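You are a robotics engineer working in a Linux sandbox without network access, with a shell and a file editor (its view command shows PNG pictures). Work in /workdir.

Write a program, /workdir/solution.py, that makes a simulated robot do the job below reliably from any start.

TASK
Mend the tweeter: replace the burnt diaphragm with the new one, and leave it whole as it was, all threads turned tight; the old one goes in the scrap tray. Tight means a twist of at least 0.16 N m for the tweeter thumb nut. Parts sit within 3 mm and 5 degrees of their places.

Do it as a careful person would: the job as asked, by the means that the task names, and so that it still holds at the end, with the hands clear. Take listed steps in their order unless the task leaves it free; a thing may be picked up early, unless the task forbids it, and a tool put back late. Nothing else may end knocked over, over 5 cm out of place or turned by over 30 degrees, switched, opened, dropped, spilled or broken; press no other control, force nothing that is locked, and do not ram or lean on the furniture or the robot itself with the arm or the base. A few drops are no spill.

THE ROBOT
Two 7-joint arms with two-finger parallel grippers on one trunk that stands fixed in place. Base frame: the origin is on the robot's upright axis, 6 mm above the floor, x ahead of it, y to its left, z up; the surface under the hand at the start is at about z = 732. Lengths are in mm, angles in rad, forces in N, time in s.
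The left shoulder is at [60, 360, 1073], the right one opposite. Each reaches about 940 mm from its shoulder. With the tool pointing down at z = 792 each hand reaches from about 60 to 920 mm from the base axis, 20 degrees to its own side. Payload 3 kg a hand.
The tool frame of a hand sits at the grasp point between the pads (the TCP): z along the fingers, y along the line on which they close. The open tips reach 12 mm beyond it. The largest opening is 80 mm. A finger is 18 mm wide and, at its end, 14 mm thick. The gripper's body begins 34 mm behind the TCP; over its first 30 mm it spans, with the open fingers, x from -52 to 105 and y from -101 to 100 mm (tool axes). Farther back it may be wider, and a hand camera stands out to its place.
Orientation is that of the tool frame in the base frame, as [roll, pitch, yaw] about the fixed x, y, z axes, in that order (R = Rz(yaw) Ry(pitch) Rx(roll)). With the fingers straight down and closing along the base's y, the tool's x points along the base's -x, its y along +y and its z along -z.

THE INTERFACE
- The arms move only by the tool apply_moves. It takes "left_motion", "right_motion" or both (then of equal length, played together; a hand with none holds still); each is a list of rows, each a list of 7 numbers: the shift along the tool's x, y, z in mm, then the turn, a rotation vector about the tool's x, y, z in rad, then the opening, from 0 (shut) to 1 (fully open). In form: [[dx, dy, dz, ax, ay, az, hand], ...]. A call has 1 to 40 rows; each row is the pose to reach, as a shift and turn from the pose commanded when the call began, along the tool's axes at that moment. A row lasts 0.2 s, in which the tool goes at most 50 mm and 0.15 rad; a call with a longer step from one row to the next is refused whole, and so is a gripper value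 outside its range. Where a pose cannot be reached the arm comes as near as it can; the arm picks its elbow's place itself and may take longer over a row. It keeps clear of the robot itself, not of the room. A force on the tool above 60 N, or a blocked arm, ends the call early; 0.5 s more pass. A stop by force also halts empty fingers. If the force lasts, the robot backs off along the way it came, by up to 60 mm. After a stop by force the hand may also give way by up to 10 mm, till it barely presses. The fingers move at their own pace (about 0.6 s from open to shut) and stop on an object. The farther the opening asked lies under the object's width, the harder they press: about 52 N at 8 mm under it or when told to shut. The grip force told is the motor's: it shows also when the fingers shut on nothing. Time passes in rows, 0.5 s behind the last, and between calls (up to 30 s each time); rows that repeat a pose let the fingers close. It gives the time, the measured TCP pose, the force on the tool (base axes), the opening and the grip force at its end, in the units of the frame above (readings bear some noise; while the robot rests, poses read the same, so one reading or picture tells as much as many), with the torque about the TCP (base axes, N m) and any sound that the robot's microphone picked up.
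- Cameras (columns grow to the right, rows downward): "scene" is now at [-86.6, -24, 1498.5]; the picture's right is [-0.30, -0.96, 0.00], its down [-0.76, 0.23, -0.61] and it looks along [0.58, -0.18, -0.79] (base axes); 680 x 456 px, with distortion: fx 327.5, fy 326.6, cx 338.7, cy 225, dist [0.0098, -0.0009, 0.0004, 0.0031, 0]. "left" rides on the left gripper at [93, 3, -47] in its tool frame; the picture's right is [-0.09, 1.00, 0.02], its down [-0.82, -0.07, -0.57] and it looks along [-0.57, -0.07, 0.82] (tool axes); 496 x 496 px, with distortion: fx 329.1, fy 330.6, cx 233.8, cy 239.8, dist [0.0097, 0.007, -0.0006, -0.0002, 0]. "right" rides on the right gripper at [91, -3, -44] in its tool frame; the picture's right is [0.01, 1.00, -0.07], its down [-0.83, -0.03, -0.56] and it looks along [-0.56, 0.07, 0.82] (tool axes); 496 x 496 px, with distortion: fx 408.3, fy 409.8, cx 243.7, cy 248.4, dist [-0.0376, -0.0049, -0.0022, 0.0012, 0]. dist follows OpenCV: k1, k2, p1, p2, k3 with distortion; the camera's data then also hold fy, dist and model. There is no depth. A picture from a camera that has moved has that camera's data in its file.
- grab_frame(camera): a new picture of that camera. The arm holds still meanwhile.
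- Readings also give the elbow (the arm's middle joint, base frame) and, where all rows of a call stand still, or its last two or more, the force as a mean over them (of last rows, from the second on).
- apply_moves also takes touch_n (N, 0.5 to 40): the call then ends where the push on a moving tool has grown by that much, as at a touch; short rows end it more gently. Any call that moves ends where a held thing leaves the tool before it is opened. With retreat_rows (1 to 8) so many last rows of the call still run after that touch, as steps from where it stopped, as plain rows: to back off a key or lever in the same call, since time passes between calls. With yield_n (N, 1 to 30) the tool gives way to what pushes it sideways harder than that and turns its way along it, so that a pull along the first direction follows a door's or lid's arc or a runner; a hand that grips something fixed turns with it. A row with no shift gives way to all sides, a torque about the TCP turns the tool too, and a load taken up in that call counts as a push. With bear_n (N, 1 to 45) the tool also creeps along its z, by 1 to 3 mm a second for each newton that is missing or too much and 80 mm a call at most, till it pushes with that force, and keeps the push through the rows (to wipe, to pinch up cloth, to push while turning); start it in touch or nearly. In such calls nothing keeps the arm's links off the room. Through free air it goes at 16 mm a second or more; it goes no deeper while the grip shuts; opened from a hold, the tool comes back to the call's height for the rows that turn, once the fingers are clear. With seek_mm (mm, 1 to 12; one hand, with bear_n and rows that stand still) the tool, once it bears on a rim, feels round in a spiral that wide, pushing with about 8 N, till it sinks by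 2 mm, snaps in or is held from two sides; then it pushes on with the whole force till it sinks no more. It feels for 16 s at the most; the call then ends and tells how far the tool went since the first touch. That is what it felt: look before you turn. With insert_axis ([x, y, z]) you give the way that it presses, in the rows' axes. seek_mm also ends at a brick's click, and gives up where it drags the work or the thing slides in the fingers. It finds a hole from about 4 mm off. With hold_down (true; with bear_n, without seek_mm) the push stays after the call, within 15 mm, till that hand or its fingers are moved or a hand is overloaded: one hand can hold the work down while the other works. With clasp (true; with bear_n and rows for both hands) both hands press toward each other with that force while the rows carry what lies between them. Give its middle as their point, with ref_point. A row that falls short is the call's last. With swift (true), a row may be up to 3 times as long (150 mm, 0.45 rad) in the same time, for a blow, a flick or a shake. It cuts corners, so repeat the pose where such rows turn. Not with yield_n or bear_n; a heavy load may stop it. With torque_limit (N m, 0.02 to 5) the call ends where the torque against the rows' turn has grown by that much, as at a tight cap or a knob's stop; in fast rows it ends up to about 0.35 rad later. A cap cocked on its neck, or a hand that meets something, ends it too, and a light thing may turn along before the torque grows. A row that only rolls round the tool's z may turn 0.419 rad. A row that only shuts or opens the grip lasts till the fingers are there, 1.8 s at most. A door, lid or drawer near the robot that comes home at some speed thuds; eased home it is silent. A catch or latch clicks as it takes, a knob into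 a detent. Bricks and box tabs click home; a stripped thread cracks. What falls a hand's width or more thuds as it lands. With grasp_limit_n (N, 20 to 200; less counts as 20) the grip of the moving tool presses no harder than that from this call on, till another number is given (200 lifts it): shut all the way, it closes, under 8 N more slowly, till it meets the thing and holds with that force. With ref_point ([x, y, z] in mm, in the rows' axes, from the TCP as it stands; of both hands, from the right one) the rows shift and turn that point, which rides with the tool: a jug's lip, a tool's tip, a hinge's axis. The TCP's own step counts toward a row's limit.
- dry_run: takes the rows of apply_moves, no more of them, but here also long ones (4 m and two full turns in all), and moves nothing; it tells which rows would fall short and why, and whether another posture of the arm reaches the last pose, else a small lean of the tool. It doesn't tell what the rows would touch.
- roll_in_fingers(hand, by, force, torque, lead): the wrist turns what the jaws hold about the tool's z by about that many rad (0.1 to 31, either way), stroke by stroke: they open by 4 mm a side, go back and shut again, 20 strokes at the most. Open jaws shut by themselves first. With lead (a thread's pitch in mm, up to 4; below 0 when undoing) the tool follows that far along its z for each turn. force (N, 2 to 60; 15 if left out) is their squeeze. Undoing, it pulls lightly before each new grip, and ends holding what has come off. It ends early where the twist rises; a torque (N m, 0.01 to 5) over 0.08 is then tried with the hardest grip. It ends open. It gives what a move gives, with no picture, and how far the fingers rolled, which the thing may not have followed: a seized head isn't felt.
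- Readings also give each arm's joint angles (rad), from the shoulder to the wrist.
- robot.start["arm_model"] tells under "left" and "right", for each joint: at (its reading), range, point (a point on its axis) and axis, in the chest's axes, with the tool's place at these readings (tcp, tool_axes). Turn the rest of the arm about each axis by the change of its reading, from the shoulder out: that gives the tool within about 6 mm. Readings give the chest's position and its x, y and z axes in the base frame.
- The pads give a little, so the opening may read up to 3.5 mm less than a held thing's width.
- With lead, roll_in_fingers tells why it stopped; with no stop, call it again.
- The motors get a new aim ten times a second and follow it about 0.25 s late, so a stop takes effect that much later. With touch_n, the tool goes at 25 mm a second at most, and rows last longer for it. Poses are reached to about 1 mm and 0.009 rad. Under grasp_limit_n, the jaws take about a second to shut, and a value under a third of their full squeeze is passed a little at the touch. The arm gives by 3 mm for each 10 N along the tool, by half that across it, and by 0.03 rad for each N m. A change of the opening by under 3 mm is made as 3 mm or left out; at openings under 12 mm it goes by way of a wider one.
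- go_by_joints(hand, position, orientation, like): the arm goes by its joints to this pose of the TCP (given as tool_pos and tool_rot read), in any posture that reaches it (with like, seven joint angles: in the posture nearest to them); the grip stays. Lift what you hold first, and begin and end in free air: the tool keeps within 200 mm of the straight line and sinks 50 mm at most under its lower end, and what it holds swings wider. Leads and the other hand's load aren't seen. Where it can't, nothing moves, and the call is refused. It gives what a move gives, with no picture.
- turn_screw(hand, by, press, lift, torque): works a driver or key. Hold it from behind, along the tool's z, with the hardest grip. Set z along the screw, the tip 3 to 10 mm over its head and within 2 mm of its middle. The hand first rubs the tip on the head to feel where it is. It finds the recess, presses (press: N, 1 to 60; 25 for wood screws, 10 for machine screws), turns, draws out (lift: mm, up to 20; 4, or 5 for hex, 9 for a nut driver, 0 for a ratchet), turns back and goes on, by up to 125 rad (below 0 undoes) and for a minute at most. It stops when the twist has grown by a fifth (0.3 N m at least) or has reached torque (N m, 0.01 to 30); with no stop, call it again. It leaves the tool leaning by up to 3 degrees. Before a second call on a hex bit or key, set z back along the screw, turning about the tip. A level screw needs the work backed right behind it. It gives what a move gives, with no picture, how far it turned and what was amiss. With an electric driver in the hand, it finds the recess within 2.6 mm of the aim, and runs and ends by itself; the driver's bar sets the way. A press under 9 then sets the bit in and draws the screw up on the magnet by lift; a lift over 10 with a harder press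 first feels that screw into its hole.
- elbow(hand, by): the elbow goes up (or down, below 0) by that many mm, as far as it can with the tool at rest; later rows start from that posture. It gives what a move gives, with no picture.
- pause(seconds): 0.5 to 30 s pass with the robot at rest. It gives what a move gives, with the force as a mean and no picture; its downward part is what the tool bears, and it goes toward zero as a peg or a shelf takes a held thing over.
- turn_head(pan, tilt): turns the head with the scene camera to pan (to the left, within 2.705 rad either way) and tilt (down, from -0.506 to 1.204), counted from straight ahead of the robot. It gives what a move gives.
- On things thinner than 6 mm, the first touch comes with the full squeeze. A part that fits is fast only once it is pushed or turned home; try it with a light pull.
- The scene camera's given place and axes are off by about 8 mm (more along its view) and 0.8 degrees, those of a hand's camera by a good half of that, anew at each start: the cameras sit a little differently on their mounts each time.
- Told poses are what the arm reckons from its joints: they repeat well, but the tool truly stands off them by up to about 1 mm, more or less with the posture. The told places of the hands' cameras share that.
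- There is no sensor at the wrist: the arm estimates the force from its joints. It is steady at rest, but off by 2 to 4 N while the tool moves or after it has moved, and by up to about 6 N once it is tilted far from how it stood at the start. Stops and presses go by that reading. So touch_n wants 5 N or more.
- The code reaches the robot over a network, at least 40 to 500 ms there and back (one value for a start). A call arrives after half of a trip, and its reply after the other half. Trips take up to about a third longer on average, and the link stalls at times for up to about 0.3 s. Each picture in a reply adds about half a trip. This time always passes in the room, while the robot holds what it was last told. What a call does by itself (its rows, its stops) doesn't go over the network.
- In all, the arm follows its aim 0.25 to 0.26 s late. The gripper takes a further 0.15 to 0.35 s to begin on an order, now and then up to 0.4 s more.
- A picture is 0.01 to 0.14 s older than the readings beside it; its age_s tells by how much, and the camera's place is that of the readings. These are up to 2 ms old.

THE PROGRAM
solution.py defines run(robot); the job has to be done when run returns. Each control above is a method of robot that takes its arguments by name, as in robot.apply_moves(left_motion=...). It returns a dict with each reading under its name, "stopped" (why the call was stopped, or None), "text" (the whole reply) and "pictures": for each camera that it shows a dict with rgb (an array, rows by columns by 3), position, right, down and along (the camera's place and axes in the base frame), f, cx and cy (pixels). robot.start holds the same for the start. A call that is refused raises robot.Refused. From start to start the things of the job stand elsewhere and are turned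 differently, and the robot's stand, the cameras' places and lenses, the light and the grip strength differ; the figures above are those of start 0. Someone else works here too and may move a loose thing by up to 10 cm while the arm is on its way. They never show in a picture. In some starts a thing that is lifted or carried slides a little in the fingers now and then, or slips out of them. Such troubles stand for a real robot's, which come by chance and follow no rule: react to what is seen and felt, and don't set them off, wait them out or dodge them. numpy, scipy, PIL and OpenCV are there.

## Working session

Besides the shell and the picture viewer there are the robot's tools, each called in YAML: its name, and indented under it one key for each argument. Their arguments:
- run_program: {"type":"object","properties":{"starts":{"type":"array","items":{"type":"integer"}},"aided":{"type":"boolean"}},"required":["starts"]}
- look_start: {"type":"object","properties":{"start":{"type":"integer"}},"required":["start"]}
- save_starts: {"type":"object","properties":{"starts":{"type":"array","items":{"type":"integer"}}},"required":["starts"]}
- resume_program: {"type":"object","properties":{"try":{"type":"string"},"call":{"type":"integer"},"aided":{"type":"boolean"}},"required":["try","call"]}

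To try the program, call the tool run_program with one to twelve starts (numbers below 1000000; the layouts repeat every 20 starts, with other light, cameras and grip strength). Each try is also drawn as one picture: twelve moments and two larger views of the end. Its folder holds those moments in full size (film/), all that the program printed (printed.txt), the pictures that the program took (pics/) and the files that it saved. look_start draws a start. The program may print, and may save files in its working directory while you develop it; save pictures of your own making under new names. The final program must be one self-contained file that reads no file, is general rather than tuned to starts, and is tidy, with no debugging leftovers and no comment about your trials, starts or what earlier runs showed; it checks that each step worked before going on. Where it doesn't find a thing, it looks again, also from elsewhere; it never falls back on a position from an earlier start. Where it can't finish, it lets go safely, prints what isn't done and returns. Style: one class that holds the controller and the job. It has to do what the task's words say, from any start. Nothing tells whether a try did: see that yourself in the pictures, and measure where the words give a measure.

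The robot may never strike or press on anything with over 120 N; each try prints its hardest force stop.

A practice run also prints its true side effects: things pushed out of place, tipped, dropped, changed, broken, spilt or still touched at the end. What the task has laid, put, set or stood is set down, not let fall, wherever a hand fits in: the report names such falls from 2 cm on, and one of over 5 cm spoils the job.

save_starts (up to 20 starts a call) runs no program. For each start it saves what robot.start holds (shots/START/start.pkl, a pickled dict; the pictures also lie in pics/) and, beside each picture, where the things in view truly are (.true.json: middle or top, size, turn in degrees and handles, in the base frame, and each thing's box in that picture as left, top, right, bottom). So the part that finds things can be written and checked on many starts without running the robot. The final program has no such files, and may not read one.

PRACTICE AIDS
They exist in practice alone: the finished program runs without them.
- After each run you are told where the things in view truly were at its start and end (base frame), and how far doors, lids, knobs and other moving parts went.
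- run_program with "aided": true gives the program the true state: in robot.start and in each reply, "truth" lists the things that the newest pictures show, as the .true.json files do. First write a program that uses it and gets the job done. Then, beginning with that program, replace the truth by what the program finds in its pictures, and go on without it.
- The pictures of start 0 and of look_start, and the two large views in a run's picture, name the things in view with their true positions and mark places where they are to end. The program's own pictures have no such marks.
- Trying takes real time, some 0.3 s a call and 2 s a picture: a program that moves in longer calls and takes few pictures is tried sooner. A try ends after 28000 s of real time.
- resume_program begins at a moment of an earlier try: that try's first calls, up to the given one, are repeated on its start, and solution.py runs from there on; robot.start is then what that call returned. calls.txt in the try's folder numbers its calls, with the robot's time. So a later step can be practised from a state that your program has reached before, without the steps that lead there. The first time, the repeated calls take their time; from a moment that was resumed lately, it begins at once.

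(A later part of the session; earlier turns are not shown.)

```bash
                costs.append((2 + 3 * abs(lean - 0.3) if lean else 0) + short + 6 * repeats + 0.02 * wrist_strain(hand)
                             + 0.1 * abs(np.cos(spin)) * (name == "cover"))
        return self.roomiest(hands, costs, opening, name)

    def reach(self, name, slack=14, turn=0.0):
        """Bring the open fingers round a part, on the tweeter or wherever it lies."""
        def grasp():
            return self.seat_grasp(name, turn) if name in self.fitted else self.loose_grasp(name)

        in_sight = self.hover(name, grasp)
        if name in self.fitted and self.seen.shares[name] < 0.4:
            del self.fitted[name]
            self.dropped[name] = self.magnet[:2, 3]
            raise Setback(f"the {name} is not in its place")
        goal, self.opening = grasp(), self.width(name) + slack
        self.sink(goal, 35)
        if name in self.loose:
            self.misses.append(goal)
        if in_sight:
            self.check_unmoved(name)
        if self.move(goal, 3, touch_n=TOUCH):
            if self.hand[2, 3] > goal[2, 3] + 3:
                self.loose.pop(name, None)
                raise Setback(f"the fingers met something on the way down to the {name}")
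            self.move(pose(z=1) @ self.hand, 3)

    def close_on(self, name):
        """Shut the fingers on the part between them; where they catch on its seat, once more a little higher."""
        opening = self.opening
        self.grip(0, grasp_limit_n=GRASPS[kind_of(name)].force)
        if self.gap > self.width(name) + 3:
            self.play([pose(), pose(z=2), pose(z=2), pose(z=2)], [opening, opening, 0, 0])
        if abs(self.gap - self.width(name)) > 4:
            self.loose.pop(name, None)
            raise Setback(f"the fingers did not get hold of the {name}")
        self.misses = []

    def lift(self, name, at):
        """Take up the gripped part, whose pose is at, after noting how it sits in the fingers."""
        within = inv(self.hand) @ at
        within[1, 3] = 0
        view = self.look()
        shifts = np.arange(-4, 4.1, 0.4)[:, None] * [0, 0, 1]
        merits = likeness(view, [(name, self.hand @ within)], self.scale, shifts @ self.hand[:3, :3].T)
        within = pose(*shifts[merits.argmax()]) @ within
        numbers, _ = fit([view], lambda n: ([(name, self.hand @ pose(*n[:4]) @ within)], self.scale + n[4]),
                         [0, 1, 2, 0.03 * (name == "cover"), 0.02])
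        self.held = SimpleNamespace(name=name, gap=self.gap, scale=self.scale + numbers[4],
                                    pose=pose(*numbers[:4]) @ within)
        self.loose.pop(name, None)
        self.fitted.pop(name, None)
        self.move(pose(z=GRASPS[kind_of(name)].entry * self.scale + 3) @ self.hand, 2.5)
        self.rise()

    def take(self, name):
        """Get a part upright into the fingers.  One that has fallen over is first stood up on the mat."""
        for _ in range(5):
            if name in NUTS and name in self.fitted:
                self.unscrew(name)
            elif not self.held:
                self.reach(name)
                self.close_on(name)
                self.lift(name, self.magnet @ self.seen.parts[name] if name in self.fitted else self.loose[name])
            if tilt(self.held.pose) < 0.1:
                return
            self.park()
        raise Setback(f"the {name} cannot be stood up")

    def carrying_to(self, place, yaw):
        """The hand's pose, at about this yaw, that stands the held part upright at a place."""
        return pose(*place, yaw + heading(self.held.pose)) @ inv(self.held.pose)

    def set_down(self, goal):
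        """Lower the held part till it rests, let go, and see how it lies."""
        name = self.held.name
        self.sink(goal, 45)
        if self.move(pose(z=8) @ goal, 3, touch_n=TOUCH) and self.hand[2, 3] > goal[2, 3] + 14:
            raise Setback(f"something is in the way of the {name}")
        short = self.feel_down(goal, min(8, lowest(goal, PALM) - self.bench - 2))
        at = pose(z=short * (short > 3)) @ goal @ self.held.pose
        self.let_go()
        self.rise()
        stands = tilt(at) < 0.1 and tilt(goal) < 0.3 and self.spot(name, self.look(), pose(*at[:3, 3], heading(at)))
        if not stands and not self.inspect(name, at[:2, 3]):
            raise Setback(f"the {name} did not stay where it was put")

    def park(self):
        """Set the held part down on a place of the mat that is seen to be free."""
        for _ in range(5):
            self.travel(self.parking_pose())
            view = self.look()
            goal = self.parking_pose()
            marked = from_above(view, np.maximum.reduce(list(view.paints.values())) * view.clear, self.bench + 10) > 0.7
            marked &= away_from(goal[:2, 3]) < self.width(self.held.name) / 2 + 25
            if marked.sum() > 3:
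                self.mat &= ~marked
            elif apart(goal, self.hand) < 25:
                self.set_down(goal)
                return
        raise Setback(f"there is no free place for the {self.held.name}")

    def take_off(self, name):
        self.take(name)
        self.park()

    def scrap(self, name):
        """Lay a part in the tray, with the fingers along the tray's diagonal."""
        def over_tray():
            tray = self.loose["tray"]
            first = easy_yaw(tray, heading(tray) + np.pi / 4, np.pi / 2)
            return self.roomiest([self.carrying_to(tray[:3, 3] + [0, 0, TRAY_FLOOR], first + turn)
                                  for turn in (0, -np.pi / 2, np.pi / 2)], [0, 1, 1], 0, name)

        self.take(name)
        self.hover("tray", lambda: over_tray() @ pose(x=45))
        self.set_down(over_tray())
        self.spot("tray", self.look(), None)
        if apart(self.loose["tray"], self.loose[name]) > 35:
            raise Setback(f"the {name} is not in the tray")

    def put_on(self, name):
        """Set a part on its seat, or a nut on its stud, feeling for the way in where it does not drop in."""
        def seated():
            yaw = heading(self.seat_grasp(name, STROKE / 2 * (name in NUTS)))
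            goal = self.carrying_to((self.magnet @ self.seat(name))[:3, 3], yaw)
            askew = wrapped(heading(self.magnet) - heading(goal @ self.held.pose), np.pi) if name == "cover" else 0
            return self.magnet @ pose(yaw=askew) @ inv(self.magnet) @ goal

        if name in self.fitted and self.sits_well(name):
            return
        self.take(name)
        entry = GRASPS[kind_of(name)].entry * self.scale
        sunk = entry - 3 if name in NUTS else 1.5
        self.hover("magnet", seated)
        self.sink(seated(), entry + 16)
        self.check_unmoved("magnet")
        if tilt(self.held.pose) > 0.2:
            raise Setback(f"the {name} has swung in the fingers")
        goal = seated()
        self.move(pose(z=entry + 4) @ goal, 3, touch_n=TOUCH)
        short = self.feel_down(goal, 6)
        if short > sunk:
            self.play([pose()] * 3, bear_n=8, seek_mm=3.5)
            short = self.hand[2, 3] - goal[2, 3]
        if short > sunk + 1.5:
            self.park()
            raise Setback(f"the {name} did not go on")
        self.let_go()
        self.fitted[name] = self.seat(name, short if name in NUTS else 0)
        if name not in NUTS and not self.sits_well(name):
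            raise Setback(f"the {name} does not sit as it should")

    def sits_well(self, name):
        self.hover(name, lambda: self.seat_grasp(name))
        return self.seen.shares[name] > 0.6 and apart(self.seen.parts[name], self.seat(name)) < 1.5

    # ------------------------------------------------------------------------ the nuts
    def reach_nut(self, nut, sense):
        """Bring the open fingers round a nut on its stud, unless they are there."""
        self.turn_back(20, 0.45)
        if norm(self.hand[:3, 3] - self.seat_grasp(nut)[:3, 3]) > 4 or tilt(self.hand) > 0.02:
            self.reach(nut, 8, -sense * STROKE / 2)

    def watch_nut(self, nut):
        """With the nut in the fingers, measure its height on the stud; gives how far the tweeter has turned."""
        seen = self.see_tweeter(self.look(), nut=nut)
        if not seen or abs(self.gap - self.width(nut)) > 4:
            raise Setback(f"the fingers lost the {nut}")
        turned = wrapped(heading(seen.pose) - heading(self.magnet))
        self.magnet, self.fitted[nut] = seen.pose, self.seat(nut, seen.parts[nut][2, 3] - EAR * self.scale)
        if self.strayed(20, 0.45):
            raise Setback(f"the tweeter turns along with the {nut}")
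        return turned

    def strokes(self, nut, sense, count, force):
        """Open, turn back, grip and turn, up to three times; with a count of 0, only take a new grip."""
        start = inv(self.hand) @ self.seat_grasp(nut, -sense * STROKE / 2)
        shift, back = np.clip(start[:3, 3], -4, 4) * [abs(start[0, 3]) > 2, 0, 1], heading(start)
        poses = [pose()] + [pose(*shift, yaw) for yaw in np.linspace(0, back, int(abs(back) / 0.41) + 2)]
        openings = [self.width(nut) + 7] * len(poses)
        ahead = [poses[-1] @ pose(yaw=yaw) for yaw in np.linspace(0, sense * STROKE, 5)]
        rows = max(10 * count - 5, 1)
        poses += ((ahead + ahead[::-1]) * 3)[:rows]
        openings += (([0] * 5 + openings[:1] * 5) * 3)[:rows]
        self.play(poses, openings, grasp_limit_n=force)

    def twist_firmly(self, nut, sense, press, steps):
        """Turn a nut step by step with a hard grip, pressing down by so many mm so that the tweeter stays.

        Ends early where the twist grows or the tweeter turns along.  Gives the twist, as the drop of
        the reading when the fingers open, and whether the tweeter turned.
        """
        self.strokes(nut, sense, 0, 42)
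        self.play([pose(z=-press / 2), pose(z=-press)])
        idle, turned = self.twist, 0.0
        for left in reversed(range(steps)):
            self.play([pose(yaw=sense * 0.05 * row) for row in range(1, 5)])
            loaded = self.twist
            resists = sense * (idle - loaded) > TIGHT
            if resists or left % 2 == 0:
                turned += sense * self.watch_nut(nut)
            if resists or turned > 0.08:
                break
        self.play([pose(z=press)] * 3, [0, 0, self.width(nut) + 7])
        return sense * (self.twist - loaded), turned > 0.08

    def unscrew(self, nut):
        """Undo a nut till a light pull shows that it is free, and lift it off its stud."""
        self.reach_nut(nut, UNDO)
        if all(self.twist_firmly(nut, UNDO, press, 2)[1] for press in (5, 9, 12)):
            raise Setback(f"the {nut} is stuck")
        for _ in range(18):
            before = self.rise_of(nut)
            self.strokes(nut, UNDO, 3, 40)
            self.watch_nut(nut)
            rise = self.rise_of(nut)
            if rise > 5 and rise - before < 0.45:
                self.play([pose(z=2), pose(z=4)])
                self.watch_nut(nut)
                if self.rise_of(nut) > rise + 2:
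                    self.lift(nut, pose(*self.hand[:2, 3], (self.magnet @ self.fitted[nut])[2, 3]))
                    return
                self.play([pose(z=-2), pose(z=-4)])
                self.fitted[nut] = self.seat(nut, rise)
        raise Setback(f"the {nut} does not come off")

    def screw_on(self, nut):
        """Put a nut on its stud, run it down, and tighten it till the twist has been felt twice."""
        if nut not in self.fitted:
            self.put_on(nut)
        self.reach_nut(nut, DO_UP)
        self.strokes(nut, DO_UP, 0, 20)
        self.watch_nut(nut)
        rises = [self.rise_of(nut)]
        while rises[-1] > 1.7:
            if len(rises) > 4 and rises[-1] > rises[-4] - 0.4:
                self.take_off(nut)
                raise Setback(f"the {nut} does not take the thread")
            self.strokes(nut, DO_UP, min(int((rises[-1] - 1.4) / 0.27), 3), 20)
            if DO_UP * self.watch_nut(nut) > 0.08:
                break
            rises.append(self.rise_of(nut))
        press, felt = 6, []
        while sum(felt[-4:]) < 2:
            if len(felt) > 15:
                raise Setback(f"the {nut} does not get tight")
            twist, dragged = self.twist_firmly(nut, DO_UP, press, 8)
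            press = min(press + 3 * dragged, 12)
            felt.append(twist > TIGHT)

    def strayed(self, shift, turn):
        return apart(self.magnet, self.home) > shift or abs(heading(inv(self.home) @ self.magnet)) > turn

    def turn_back(self, shift, turn):
        """Where the tweeter has gone along with a nut by more than this, put it back by its neck."""
        if self.strayed(shift, turn):
            self.reach("cover")
            self.close_on("cover")
            goal = self.home @ inv(self.magnet) @ self.hand
            for at in (pose(z=2) @ self.hand, pose(z=2) @ goal, goal):
                self.move(at, 3)
            self.let_go()
            self.magnet = self.home

    # ------------------------------------------------------------------------ the job
    def clear_left_hand(self):
        start = self.robot.start
        way = np.array([400, 380, 1100]) - start["left_tool_pos"]
        way = Rotation.from_euler("xyz", start["left_tool_rot"]).inv().apply(way)
        self.robot.apply_moves(left_motion=[[*(way * share).tolist(), 0, 0, 0, 1]
                                            for share in np.linspace(0, 1, int(norm(way) / 40) + 2)])

    def find_mat(self):
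        """Find the work mat with the head camera, turning the head if it does not show."""
        for pan in (-0.3, -0.7, 0.2, -0.3):
            self.mat = bare_mat([make_view(self.robot.grab_frame(camera="scene")["pictures"]["scene"])], self.bench)
            if self.mat.sum() * CELL ** 2 > 250 ** 2:
                return
            self.robot.turn_head(pan=pan, tilt=1.0)
        raise Setback("the work mat was not found")

    def survey(self):
        """Find the things on the mat, and calibrate the hand camera."""
        for sideways in (False, True):
            views = [self.snap() for _ in self.sweep(sideways)]
            if any(self.calibrate(place) for _, place in self.likely_places(views, "tweeter")[:2]):
                break
        else:
            raise Setback("the tweeter was not found")
        views = [corrected(view, self.lens) for view in views]
        self.mat = bare_mat(views, self.bench)
        for name in ("tray", "new diaphragm"):
            self.spot_anywhere(name, views)
        for name, at in [("magnet", self.magnet), *self.loose.items()]:
            self.mat |= away_from(at[:3, 3]) < (40 if name == "new diaphragm" else 75)
        self.mat = ndimage.binary_fill_holes(self.mat)

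    def finish(self):
        """Turn the tweeter back if it went round with a nut, and see that it is whole."""
        self.turn_back(8, 0.12)
        if not self.sits_well("cover") or any(self.seen.shares[nut] < 0.4 or self.rise_of(nut) > 2.5 for nut in NUTS):
            raise Setback("the tweeter does not look whole")

    def attempt(self, step, *names):
        """Do a step; after a setback take it up again, a few times."""
        for _ in range(6):
            try:
                return step(*names)
            except Setback:
                if not self.held:
                    self.let_go()
        return step(*names)

    def withdraw(self):
        """Set down whatever is still held, and take the hand clear."""
        with suppress(Setback, self.robot.Refused):
            if self.held:
                self.park()
        with suppress(Setback, self.robot.Refused):
            if self.held:
                self.move(pose(z=self.bench + 12 - self.hand[2, 3]) @ self.hand, 2, touch_n=TOUCH)
            self.let_go()
            self.rise()
            self.move(pose(z=80) @ self.hand)

    def run(self):
        steps = [("find the mat", self.find_mat), ("find the tweeter", self.survey),
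                 *((f"take off the {name}", self.take_off, name) for name in (*NUTS, "cover")),
                 ("scrap the old diaphragm", self.scrap, "old diaphragm"),
                 *((f"put on the {name}", self.put_on, name) for name in ("new diaphragm", "cover")),
                 *((f"screw the {nut} tight", self.screw_on, nut) for nut in NUTS),
                 ("check the tweeter", self.finish)]
        try:
            self.clear_left_hand()
            while steps:
                self.attempt(*steps[0][1:])
                del steps[0]
            print("The tweeter is mended.")
        except (Setback, self.robot.Refused) as trouble:
            print(f"Gave up, as {trouble}. Not done: {', '.join(step[0] for step in steps)}.")
        self.withdraw()


def run(robot):
    TweeterRepair(robot).run()
E
cat >> src/c_vision.py <<'E'


def whole_tweeter(view, guess, swing):
    """The whole tweeter's pose and scale as they seem in an uncalibrated view, or None."""
    def parts(scale, rises=(0, 0)):
        nuts = {nut: pose(x * scale, 0, EAR * scale + rise) for (nut, x), rise in zip(NUTS.items(), rises)}
        return {"magnet": pose(), "cover": pose(), **nuts}

    def build(numbers):
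        return placed(parts(scale + numbers[4], numbers[5:]), at @ pose(*numbers[:4])), scale + numbers[4]

    trials = [(*search(view, dict.fromkeys(("magnet", "cover"), pose()), guess, scale, 27), scale)
              for scale in np.arange(0.88, 1.35, 0.04)]
    at, _, scale = max(trials, key=lambda trial: trial[1])
    at, _ = search(view, parts(scale), at, scale, 1.5, swing)
    numbers, shares = fit([view], build, [3, 3, 0, 0.1, 0.05, 1, 1])
    return (at @ pose(*numbers[:4]), scale + numbers[4]) if shares.mean() > 0.55 else None
E
sed -i 's/^from itertools/from contextlib import suppress\nfrom itertools/' src/a_head.py
grep -h "see_held" runs/013_*/log.txt | grep -o "name:[a-z ]* gap.*" | sed -E 's/name:([a-z]*)[a-z ]* gap.*pose:\(([-0-9.]+) ([-0-9.]+) ([-0-9.]+) y[-0-9.]+ t([0-9.]+).*/\1 \2 \4 \5/' | awk '$4>1.5 || $2>1.5 || $2<-1.5' | uniq | tr '\n' '|'
```

```text
new 0.5 -21.4 3.3|new 2.4 -19.9 3.3|first 1.9 -30.6 0.4|second 3.0 -31.0 0.6|second 3.4 -31.1 0.4|old 1.6 -16.9 0.4|new 1.6 -16.1 0.8|
```

```bash
cd /workdir && cat dev/mk.sh && wc -l src/*.py dev/z_dev.py && cat src/a_head.py src/b_shapes.py
```

```text
#!/bin/sh
cd /workdir; cat src/[a-e]_*.py > solution.py; [ "$1" = final ] || cat dev/z_dev.py $1 >> solution.py; python -m py_compile solution.py; wc -l solution.py
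   17 src/a_head.py
   35 src/b_shapes.py
  331 src/c_vision.py
   67 src/d_map.py
  832 src/e_job.py
   78 dev/z_dev.py
 1360 total
"""Mend a horn tweeter: undo its two thumb nuts, lift off the throat cover, swap the burnt
diaphragm for the new one, and put everything together again with the nuts tight.

The head camera finds the work mat.  The right hand does the work; its camera is calibrated on
the tweeter and then measures every part before it is taken, in the fingers, and once it is put.
Lengths are in mm and angles in rad; a pose is a 4 x 4 matrix.
"""
from contextlib import suppress
from itertools import product
from types import SimpleNamespace

import cv2
import numpy as np
from numpy.linalg import inv, norm
from scipy import ndimage
from scipy.optimize import least_squares
from scipy.spatial.transform import Rotation

# ---------------------------------------------------------------------------- the parts
# Their sizes are in hundredths of the magnet's width; the scale is measured.
PLATE = 32.4        # the magnet's top plate over the bench
STUD_OUT = 41.0     # a stud from the magnet's axis
STUD_TOP = 18.0     # a stud's tip over the plate
EAR = 5.1           # thickness of the cover's ears


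def drum(radius, low, high, edges, bore=0.0, x=0.0, painted=True):
    """An upright cylinder.  Its clear edges: t(op), b(ottom), s(ides), h(ole)."""
    return SimpleNamespace(radius=radius, low=low, high=high, edges=edges, bore=bore, x=x, painted=painted)


SHAPES = {
    "magnet": [drum(50.0, -PLATE, 0.0, "t", painted=False), drum(28.0, 0.0, 2.2, "tbh", 25.2, painted=False),
               *(drum(2.7, 0.0, STUD_TOP, "st", x=x, painted=False) for x in (STUD_OUT, -STUD_OUT))],
    "cover": [drum(35.6, 0.0, 4.8, "tb", painted=False), drum(31.2, 4.8, 19.7, "ts"),
              *(drum(8.6, 0.0, EAR, "tbh", 3.2, x) for x in (STUD_OUT, -STUD_OUT)), drum(16.2, 19.7, 41.8, "th", 11.3)],
    "nut": [drum(6.4, 0.0, 17.5, "bsh", 2.85), drum(9.8, 17.5, 27.3, "tbsh", 2.85)],
    "diaphragm": [drum(24.7, 0.0, 10.6, "tbsh", 17.3)],
}

# A part is held by its topmost drum: the grasp point over that drum's top (mm), the squeeze (N),
# and how far over its seat the part first meets the tweeter.
GRASPS = {"cover": SimpleNamespace(over=-7.0, force=45, entry=STUD_TOP),
          "nut": SimpleNamespace(over=1.0, force=40, entry=STUD_TOP - EAR),
          "diaphragm": SimpleNamespace(over=6.0, force=25, entry=2.2)}
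MIDDLES = {"cover": 16.0, "nut": 16.0, "diaphragm": 5.3}     # of a part's bulk, over its foot
TRAY_FLOOR, TRAY_RIM, TRAY_HALF = 4.0, 22.0, 58.0       # the scrap tray, roughly, in mm
NUTS = {"first nut": STUD_OUT, "second nut": -STUD_OUT}


def kind_of(name):
    return name.split()[-1]
```

```bash
cd /workdir && cat src/c_vision.py
```

```text
# ---------------------------------------------------------------------------- poses
def pose(x=0.0, y=0.0, z=0.0, yaw=0.0, pitch=0.0, roll=0.0):
    out = np.eye(4)
    out[:3, :3] = Rotation.from_euler("xyz", [roll, pitch, yaw]).as_matrix()
    out[:3, 3] = x, y, z
    return out


def carried(by, points):
    """The points of a frame, seen from outside of it."""
    return np.asarray(points, float) @ by[:3, :3].T + by[:3, 3]


def heading(of):
    return np.arctan2(of[1, 0], of[0, 0])


def tilt(of):
    return np.arccos(np.clip(of[2, 2], -1, 1))


def apart(one, other):
    """The level distance between two poses."""
    return norm(one[:2, 3] - other[:2, 3])


def wrapped(angle, period=2 * np.pi):
    return (angle + period / 2) % period - period / 2


def lattice(xs, ys, zs):
    return np.stack(np.meshgrid(xs, ys, zs, indexing="ij"), axis=-1).reshape(-1, 3)


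def spokes(count, first=0.0):
    angles = first + np.arange(count) * 2 * np.pi / count
    return np.stack([np.cos(angles), np.sin(angles), 0 * angles], axis=1)


# ---------------------------------------------------------------------------- pictures
def ramp(values, low, high):
    return np.clip((values - low) / (high - low), 0, 1)


def make_view(picture):
    """A picture with its camera, its maps of colour and its maps of edges."""
    u, _, vt = np.linalg.svd(np.array([picture["right"], picture["down"], picture["along"]], float).T)
    camera = pose(*picture["position"])
    camera[:3, :3] = u @ vt
    rgb = np.asarray(picture["rgb"], np.float32)
    logs = np.log(cv2.GaussianBlur(rgb, (0, 0), 0.8) + 6)
    red, blue = logs[..., 0] - logs[..., 1], logs[..., 2] - logs[..., 1]
    yellow = ramp(-blue, 0.35, 0.6) * ramp(red, -0.2, -0.08) * ramp(-red, -0.65, -0.45)
    paints = {"cover": ramp(blue - red, 0.2, 0.4) * ramp(blue, 0.04, 0.14), "nut": yellow, "tray": yellow,
              "diaphragm": ramp(red, 0.25, 0.5) * ramp(blue + red, 0.0, 0.25)}
    tone = cv2.GaussianBlur(16 * np.sqrt(rgb + 4), (0, 0), 0.7)
    dy, dx = np.gradient(tone, axis=(0, 1))
    tensor = np.stack([dx * dx - dy * dy, 2 * dx * dy, dx * dx + dy * dy], axis=-1).sum(axis=2)
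    return SimpleNamespace(
        camera=camera, logs=logs, paints=paints, tone=tone,
        grain=cv2.GaussianBlur(tensor[..., :2] / (tensor[..., 2:] + 25), (0, 0), 1.5),
        focal=np.array([picture["f"], picture.get("fy", picture["f"])]),
        centre=np.array([picture["cx"], picture["cy"]]), dist=np.array(picture.get("dist", np.zeros(5)), float),
        clear=np.pad(np.ones((rgb.shape[0] - 6, rgb.shape[1] - 6), np.float32), 3))


def corrected(view, errors):
    """The view with the errors of its camera's pose (six numbers) and focal length (a share) put right."""
    return SimpleNamespace(**{**vars(view), "camera": view.camera @ pose(*errors[:6]),
                              "focal": view.focal * (1 + errors[6])})


def project(view, points):
    local = (np.asarray(points, float) - view.camera[:3, 3]) @ view.camera[:3, :3]
    depth = np.maximum(local[..., 2], 1.0)
    x, y = local[..., 0] / depth, local[..., 1] / depth
    r2 = np.minimum(x * x + y * y, 2.5)
    k1, k2, p1, p2, k3 = view.dist
    radial = 1 + r2 * (k1 + r2 * (k2 + r2 * k3)) + 2 * np.clip(p1 * y + p2 * x, -0.1, 0.1)
    return np.stack([x * radial + p2 * r2, y * radial + p1 * r2], axis=-1) * view.focal + view.centre


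def sample(image, pixels):
    """The image at these pixels, zero outside of it."""
    flat = np.clip(pixels.reshape(-1, 2), -9, 9999).astype(np.float32)
    table = np.pad(flat, ((0, 1024 - len(flat) % 1024), (0, 0))).reshape(-1, 1024, 2)
    values = cv2.remap(image, table, None, cv2.INTER_LINEAR)
    return values.reshape(-1, *image.shape[2:])[:len(flat)].reshape(*pixels.shape[:-1], *image.shape[2:])


def masked(view, blocks):
    """The view without the pixels that these convex bodies (lists of corners) cover."""
    clear = view.clear.copy()
    for corners in blocks:
        hull = cv2.convexHull(project(view, corners).astype(np.int32))
        cv2.fillConvexPoly(clear, hull, 0)
        cv2.polylines(clear, [hull], True, 0, 7)
    return SimpleNamespace(**{**vars(view), "clear": clear})


def finger_bodies(hand, gap):
    return [carried(hand, [(x, side * (gap / 2 + y), z) for z, *ys in levels for y in ys for x in (-10, 10)])
            for side in (-1, 1) for levels in (((-10, 0, 15), (10, 0, 18)), ((10, 0, 18), (28, 4, 30)))]


def bodies(name, at, scale):
    """A thing as convex bodies."""
    if name == "tray":
        return [carried(at, lattice([-TRAY_HALF, TRAY_HALF], [-TRAY_HALF, TRAY_HALF], [0, TRAY_RIM]))]
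    return [carried(at, np.vstack([spokes(16) * part.radius + [part.x, 0, z] for z in (part.low, part.high)]) * scale)
            for part in SHAPES[kind_of(name)]]


# ---------------------------------------------------------------------------- fitting shapes
# A scene is a list of (name of a shape, its pose); "others" is one whose shapes only stand in the way.
NO_SHIFT = np.zeros((1, 3))


def unhidden(points, eye, scene, scale):
    """Which of the points no drum of the scene hides from the eye."""
    seen = np.ones(len(points), bool)
    for name, at in scene:
        back = inv(at)
        start = carried(back, points) / scale
        way = carried(back, eye) / scale - start
        way /= norm(way, axis=1, keepdims=True)
        level = way[:, 0] ** 2 + way[:, 1] ** 2 + 1e-12
        for part in SHAPES[kind_of(name)]:
            off = start[:, :2] - [part.x, 0]
            middle = -(off * way[:, :2]).sum(axis=1) / level
            half = np.sqrt(np.maximum(middle ** 2 - ((off ** 2).sum(axis=1) - part.radius ** 2) / level, 0))
            ends = (np.array([[part.low], [part.high]]) - start[:, 2]) / (way[:, 2] + 1e-12)
            enter = np.maximum(np.maximum(middle - half, ends.min(axis=0)), 0)
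            seen &= np.minimum(middle + half, ends.max(axis=0)) - enter < 0.7
    return seen


def outline(view, scene, index, scale):
    """Points on the visible edges of one shape (in its own frame), and the edges' normals in the picture."""
    name, at = scene[index]
    eye = carried(inv(at), view.camera[:3, 3]) / scale
    points, tangents = [], []
    for part in SHAPES[kind_of(name)]:
        for mark, radius, z in (("t", part.radius, part.high), ("b", part.radius, part.low),
                                ("h", part.bore, part.high), ("h", part.bore, part.low)):
            if mark in part.edges:
                rays = spokes(int(10 + 2 * radius), -heading(at))
                points.append(rays * radius + [part.x, 0, z])
                tangents.append(np.cross([0, 0, 1], rays))
        away = np.hypot(eye[0] - part.x, eye[1])
        if "s" in part.edges and away > 1.3 * part.radius:
            heights = np.arange(part.low + 1, part.high - 0.5, 1.3)[:, None] * [0, 0, 1]
            for side in (-1, 1):
                angle = np.arctan2(eye[1], eye[0] - part.x) + side * np.arccos(part.radius / away)
                points.append(heights + [part.x + part.radius * np.cos(angle), part.radius * np.sin(angle), 0])
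                tangents.append(0 * heights + [0, 0, 1])
    points, tangents = np.vstack(points), np.vstack(tangents)
    world = carried(at, points * scale)
    along = project(view, carried(at, (points + 0.1 * tangents) * scale)) - project(view, world)
    normals = along[:, ::-1] * [1, -1] / (norm(along, axis=1, keepdims=True) + 1e-9)
    seen = unhidden(world, view.camera[:3, 3], scene, scale)
    return points[seen], normals[seen]


def nearest_edges(view, pixels, normals, reach):
    """For each pixel the distance along its normal to the likeliest edge, and how sure that edge is."""
    steps = np.arange(-reach - 1, reach + 1.01, 0.5)
    line = pixels[:, None] + steps[:, None] * normals[:, None]
    aside = (normals[:, ::-1] * [1, -1])[:, None]
    tones = sum(sample(view.tone, line + shift * aside) for shift in (-1, 0, 1)) / 3
    slope = norm(tones[:, 2:] - tones[:, :-2], axis=2)
    before, here, after = slope[:, :-2], slope[:, 1:-1], slope[:, 2:]
    merit = np.sqrt(here) * (here >= before) * (here > after) * np.exp(-0.7 * (steps[2:-2] / reach) ** 2)
    best = np.arange(len(pixels)), merit.argmax(axis=1)
    a, b, c = before[best], here[best], after[best]
    distance = steps[2:-2][best[1]] + 0.25 * np.clip((c - a) / np.maximum(2 * b - a - c, 1e-6), -1, 1)
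    return distance, ramp(b, 2.5, 9.0) * (merit[best] > 0)


def fit(views, build, spread, others=()):
    """Adjust the numbers of build(numbers) -> (scene, scale), from zero on, till its edges lie on the views'.

    spread tells how large each number may be.  Gives the numbers and, for each shape, the share
    of its edges that was found.
    """
    numbers = np.zeros(len(spread))
    steps = np.diag(spread)[np.flatnonzero(spread)]

    def misses(values):
        scene, scale = build(values)
        return np.concatenate([((project(view, carried(scene[index][1], points * scale)) - goals) * normals).sum(axis=1)
                               for view, index, points, normals, goals in lines])

    for reach in (7, 4, 3, 2):
        scene, scale = build(numbers)
        lines, marks = [], []
        for view, index in product(views, range(len(scene))):
            points, normals = outline(view, [*scene, *others], index, scale)
            pixels = project(view, carried(scene[index][1], points * scale))
            distance, sure = nearest_edges(view, pixels, normals, reach)
            lines.append((view, index, points, normals, pixels + distance[:, None] * normals))
            marks.append([sure, sample(view.clear, pixels) > 0.99, np.full(len(points), index)])
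        sure, shown, owner = np.hstack(marks)
        miss = misses(numbers)
        slopes = np.array([(misses(numbers + 1e-3 * step) - miss) / 1e-3 for step in steps])
        for _ in range(4):
            weighted = slopes * sure * shown / (1 + (miss / (0.3 * reach)) ** 2) / 2
            numbers -= steps.T @ np.linalg.solve(weighted @ slopes.T + np.eye(len(steps)),
                                                 weighted @ miss + steps @ numbers / (steps ** 2).sum(axis=1))
            miss = misses(numbers)
    owned = shown * (owner == np.arange(len(scene))[:, None])
    return numbers, owned @ ((sure > 0.05) & (np.abs(miss) < 1.4)) / np.maximum(owned.sum(axis=1), 20 * len(views))


def skin(view, scene, index, scale):
    """The visible painted points of one shape, in the base frame."""
    name, at = scene[index]
    rings = [np.empty((0, 3))]
    for part in SHAPES[kind_of(name)]:
        if part.painted:
            rays = spokes(int(8 + part.radius), -heading(at))
            rings += [rays * (part.radius - 2.5) + [part.x, 0, z] for z in (part.low, part.high)]
            rings.append(rays * part.radius + [part.x, 0, (part.low + part.high) / 2])
    world = carried(at, np.vstack(rings) * scale)
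    return world[unhidden(world, view.camera[:3, 3], scene, scale)]


def painted_share(view, scene, index, scale, shifts=NO_SHIFT):
    """The share of one shape that shows its own colour, for each shift of it."""
    pixels = project(view, skin(view, scene, index, scale) + shifts[:, None])
    if not pixels.size:
        return np.zeros(len(shifts))
    paint, clear = sample(view.paints[kind_of(scene[index][0])], pixels), sample(view.clear, pixels)
    return (paint * clear).sum(axis=1) / np.maximum(clear.sum(axis=1), 0.4 * clear.shape[1])


def likeness(view, scene, scale, shifts=NO_SHIFT, others=()):
    """How well edges and colours agree with the view, for each shift of the scene."""
    edges, colours = [], []
    for index, (_, at) in enumerate(scene):
        points, normals = outline(view, [*scene, *others], index, scale)
        pixels = project(view, carried(at, points * scale) + shifts[:, None])
        doubled = np.stack([normals[:, 0] ** 2 - normals[:, 1] ** 2, 2 * normals.prod(axis=1)], axis=1)
        edges.append((sample(view.grain, pixels) * doubled).sum(axis=2) * sample(view.clear, pixels))
        colours.append(painted_share(view, [*scene, *others], index, scale, shifts))
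    edges = np.hstack(edges)
    return edges.sum(axis=1) / max(edges.shape[1], 50) + 0.4 * np.mean(colours, axis=0)


def placed(parts, at):
    return [(name, at @ within) for name, within in parts.items()]


def search(view, parts, guess, scale, reach, swing=0.0):
    """The likeliest pose of a group of shapes within reach and swing of the guess, and its likeness."""
    steps = np.arange(-reach, reach + 0.1, 1.5)
    grid = lattice(steps, steps, [0.0]) @ guess[:3, :3].T
    shifted = pose(*grid[likeness(view, placed(parts, guess), scale, grid).argmax()]) @ guess
    turns = np.linspace(-swing, swing, 2 * int(swing / 0.04) + 1)
    merits = [likeness(view, placed(parts, shifted @ pose(yaw=turn)), scale)[0] - 0.003 * abs(turn) for turn in turns]
    return shifted @ pose(yaw=turns[np.argmax(merits)]), max(merits)


def lump_of_colour(views, name, around, scale, others):
    """The middle of the largest lump of space, over a point of the bench, that has a part's colour from all sides."""
    steps = np.arange(-120, 121, 4.0)
    points = lattice(steps, steps, np.arange(2, 110, 4.0)) + around
    votes = np.zeros(len(points))
    for view in views:
        pixels = project(view, points)
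        painted = sample(cv2.GaussianBlur(view.paints[kind_of(name)], (0, 0), 2), pixels) > 0.25
        seen = (sample(view.clear, pixels) > 0.99) & unhidden(points, view.camera[:3, 3], others, scale)
        votes += seen * np.where(painted, 1, -1)
    lumps, count = ndimage.label((votes > 1).reshape(len(steps), len(steps), -1), np.ones((3, 3, 3)))
    if not count:
        return None
    return points[lumps.ravel() == 1 + np.bincount(lumps.ravel(), votes ** 3)[1:].argmax()].mean(axis=0)


def locate(views, name, middles, scale, others):
    """The pose of a part that lies in any way with its middle near one of these points, or None."""
    foot = pose(z=-MIDDLES[kind_of(name)] * scale)

    def merit(at, shifts=NO_SHIFT):
        return sum(likeness(view, [(name, at @ foot)], scale, shifts, others) for view in views)

    rough, fine, centre = [], [], middles.mean(axis=0)
    for pitch in np.linspace(0, np.pi, 13):
        for yaw in np.linspace(0, 2 * np.pi, int(22 * np.sin(pitch)) + 1, endpoint=False):
            merits = merit(pose(*centre, yaw, pitch), middles - centre)
            rough.append((merits.max(), pose(*middles[merits.argmax()], yaw, pitch)))
    for _, at in sorted(rough, key=lambda trial: -trial[0])[:12]:
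        for _ in range(2):
            if name == "cover":
                at = max((at @ pose(yaw=spin) for spin in np.arange(0, np.pi, 0.06)), key=merit)
            numbers, shares = fit(views, lambda n: ([(name, at @ pose(*n) @ foot)], scale),
                                  [3, 3, 3, 0.1 * (name == "cover"), 0.15, 0.15], others)
            at = at @ pose(*numbers)
        fine.append((merit(at)[0], shares[0], at @ foot))
    _, share, at = max(fine, key=lambda trial: trial[0])
    paint = np.median([painted_share(view, [(name, at), *others], 0, scale) for view in views])
    return at if share > 0.6 and paint > 0.3 else None


def shiny_side(views, at, scale):
    """Of a diaphragm's face that the views show best: whether it is the top of this pose, and whether it is bright."""
    middle = at @ pose(z=MIDDLES["diaphragm"] * scale)
    eyes = [carried(inv(middle), view.camera[:3, 3]) for view in views]
    view, eye = max(zip(views, eyes), key=lambda pair: abs(pair[1][2]) / norm(pair[1]))
    face = middle @ pose(z=np.sign(eye[2]) * MIDDLES["diaphragm"] * scale)
    dome, rim = (np.median(sample(view.logs, project(view, carried(face, spokes(24) * radius * scale))), axis=0)
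                 for radius in (7, 21))
    return eye[2] > 0, dome[1] > rim[0] - 0.6


def whole_tweeter(view, guess, swing):
    """The whole tweeter's pose and scale as they seem in an uncalibrated view, or None."""
    def parts(scale, rises=(0, 0)):
        nuts = {nut: pose(x * scale, 0, EAR * scale + rise) for (nut, x), rise in zip(NUTS.items(), rises)}
        return {"magnet": pose(), "cover": pose(), **nuts}

    def build(numbers):
        return placed(parts(scale + numbers[4], numbers[5:]), at @ pose(*numbers[:4])), scale + numbers[4]

    trials = [(*search(view, dict.fromkeys(("magnet", "cover"), pose()), guess, scale, 27), scale)
              for scale in np.arange(0.88, 1.35, 0.04)]
    at, _, scale = max(trials, key=lambda trial: trial[1])
    at, _ = search(view, parts(scale), at, scale, 1.5, swing)
    numbers, shares = fit([view], build, [3, 3, 0, 0.1, 0.05, 1, 1])
    return (at @ pose(*numbers[:4]), scale + numbers[4]) if shares.mean() > 0.55 else None
```

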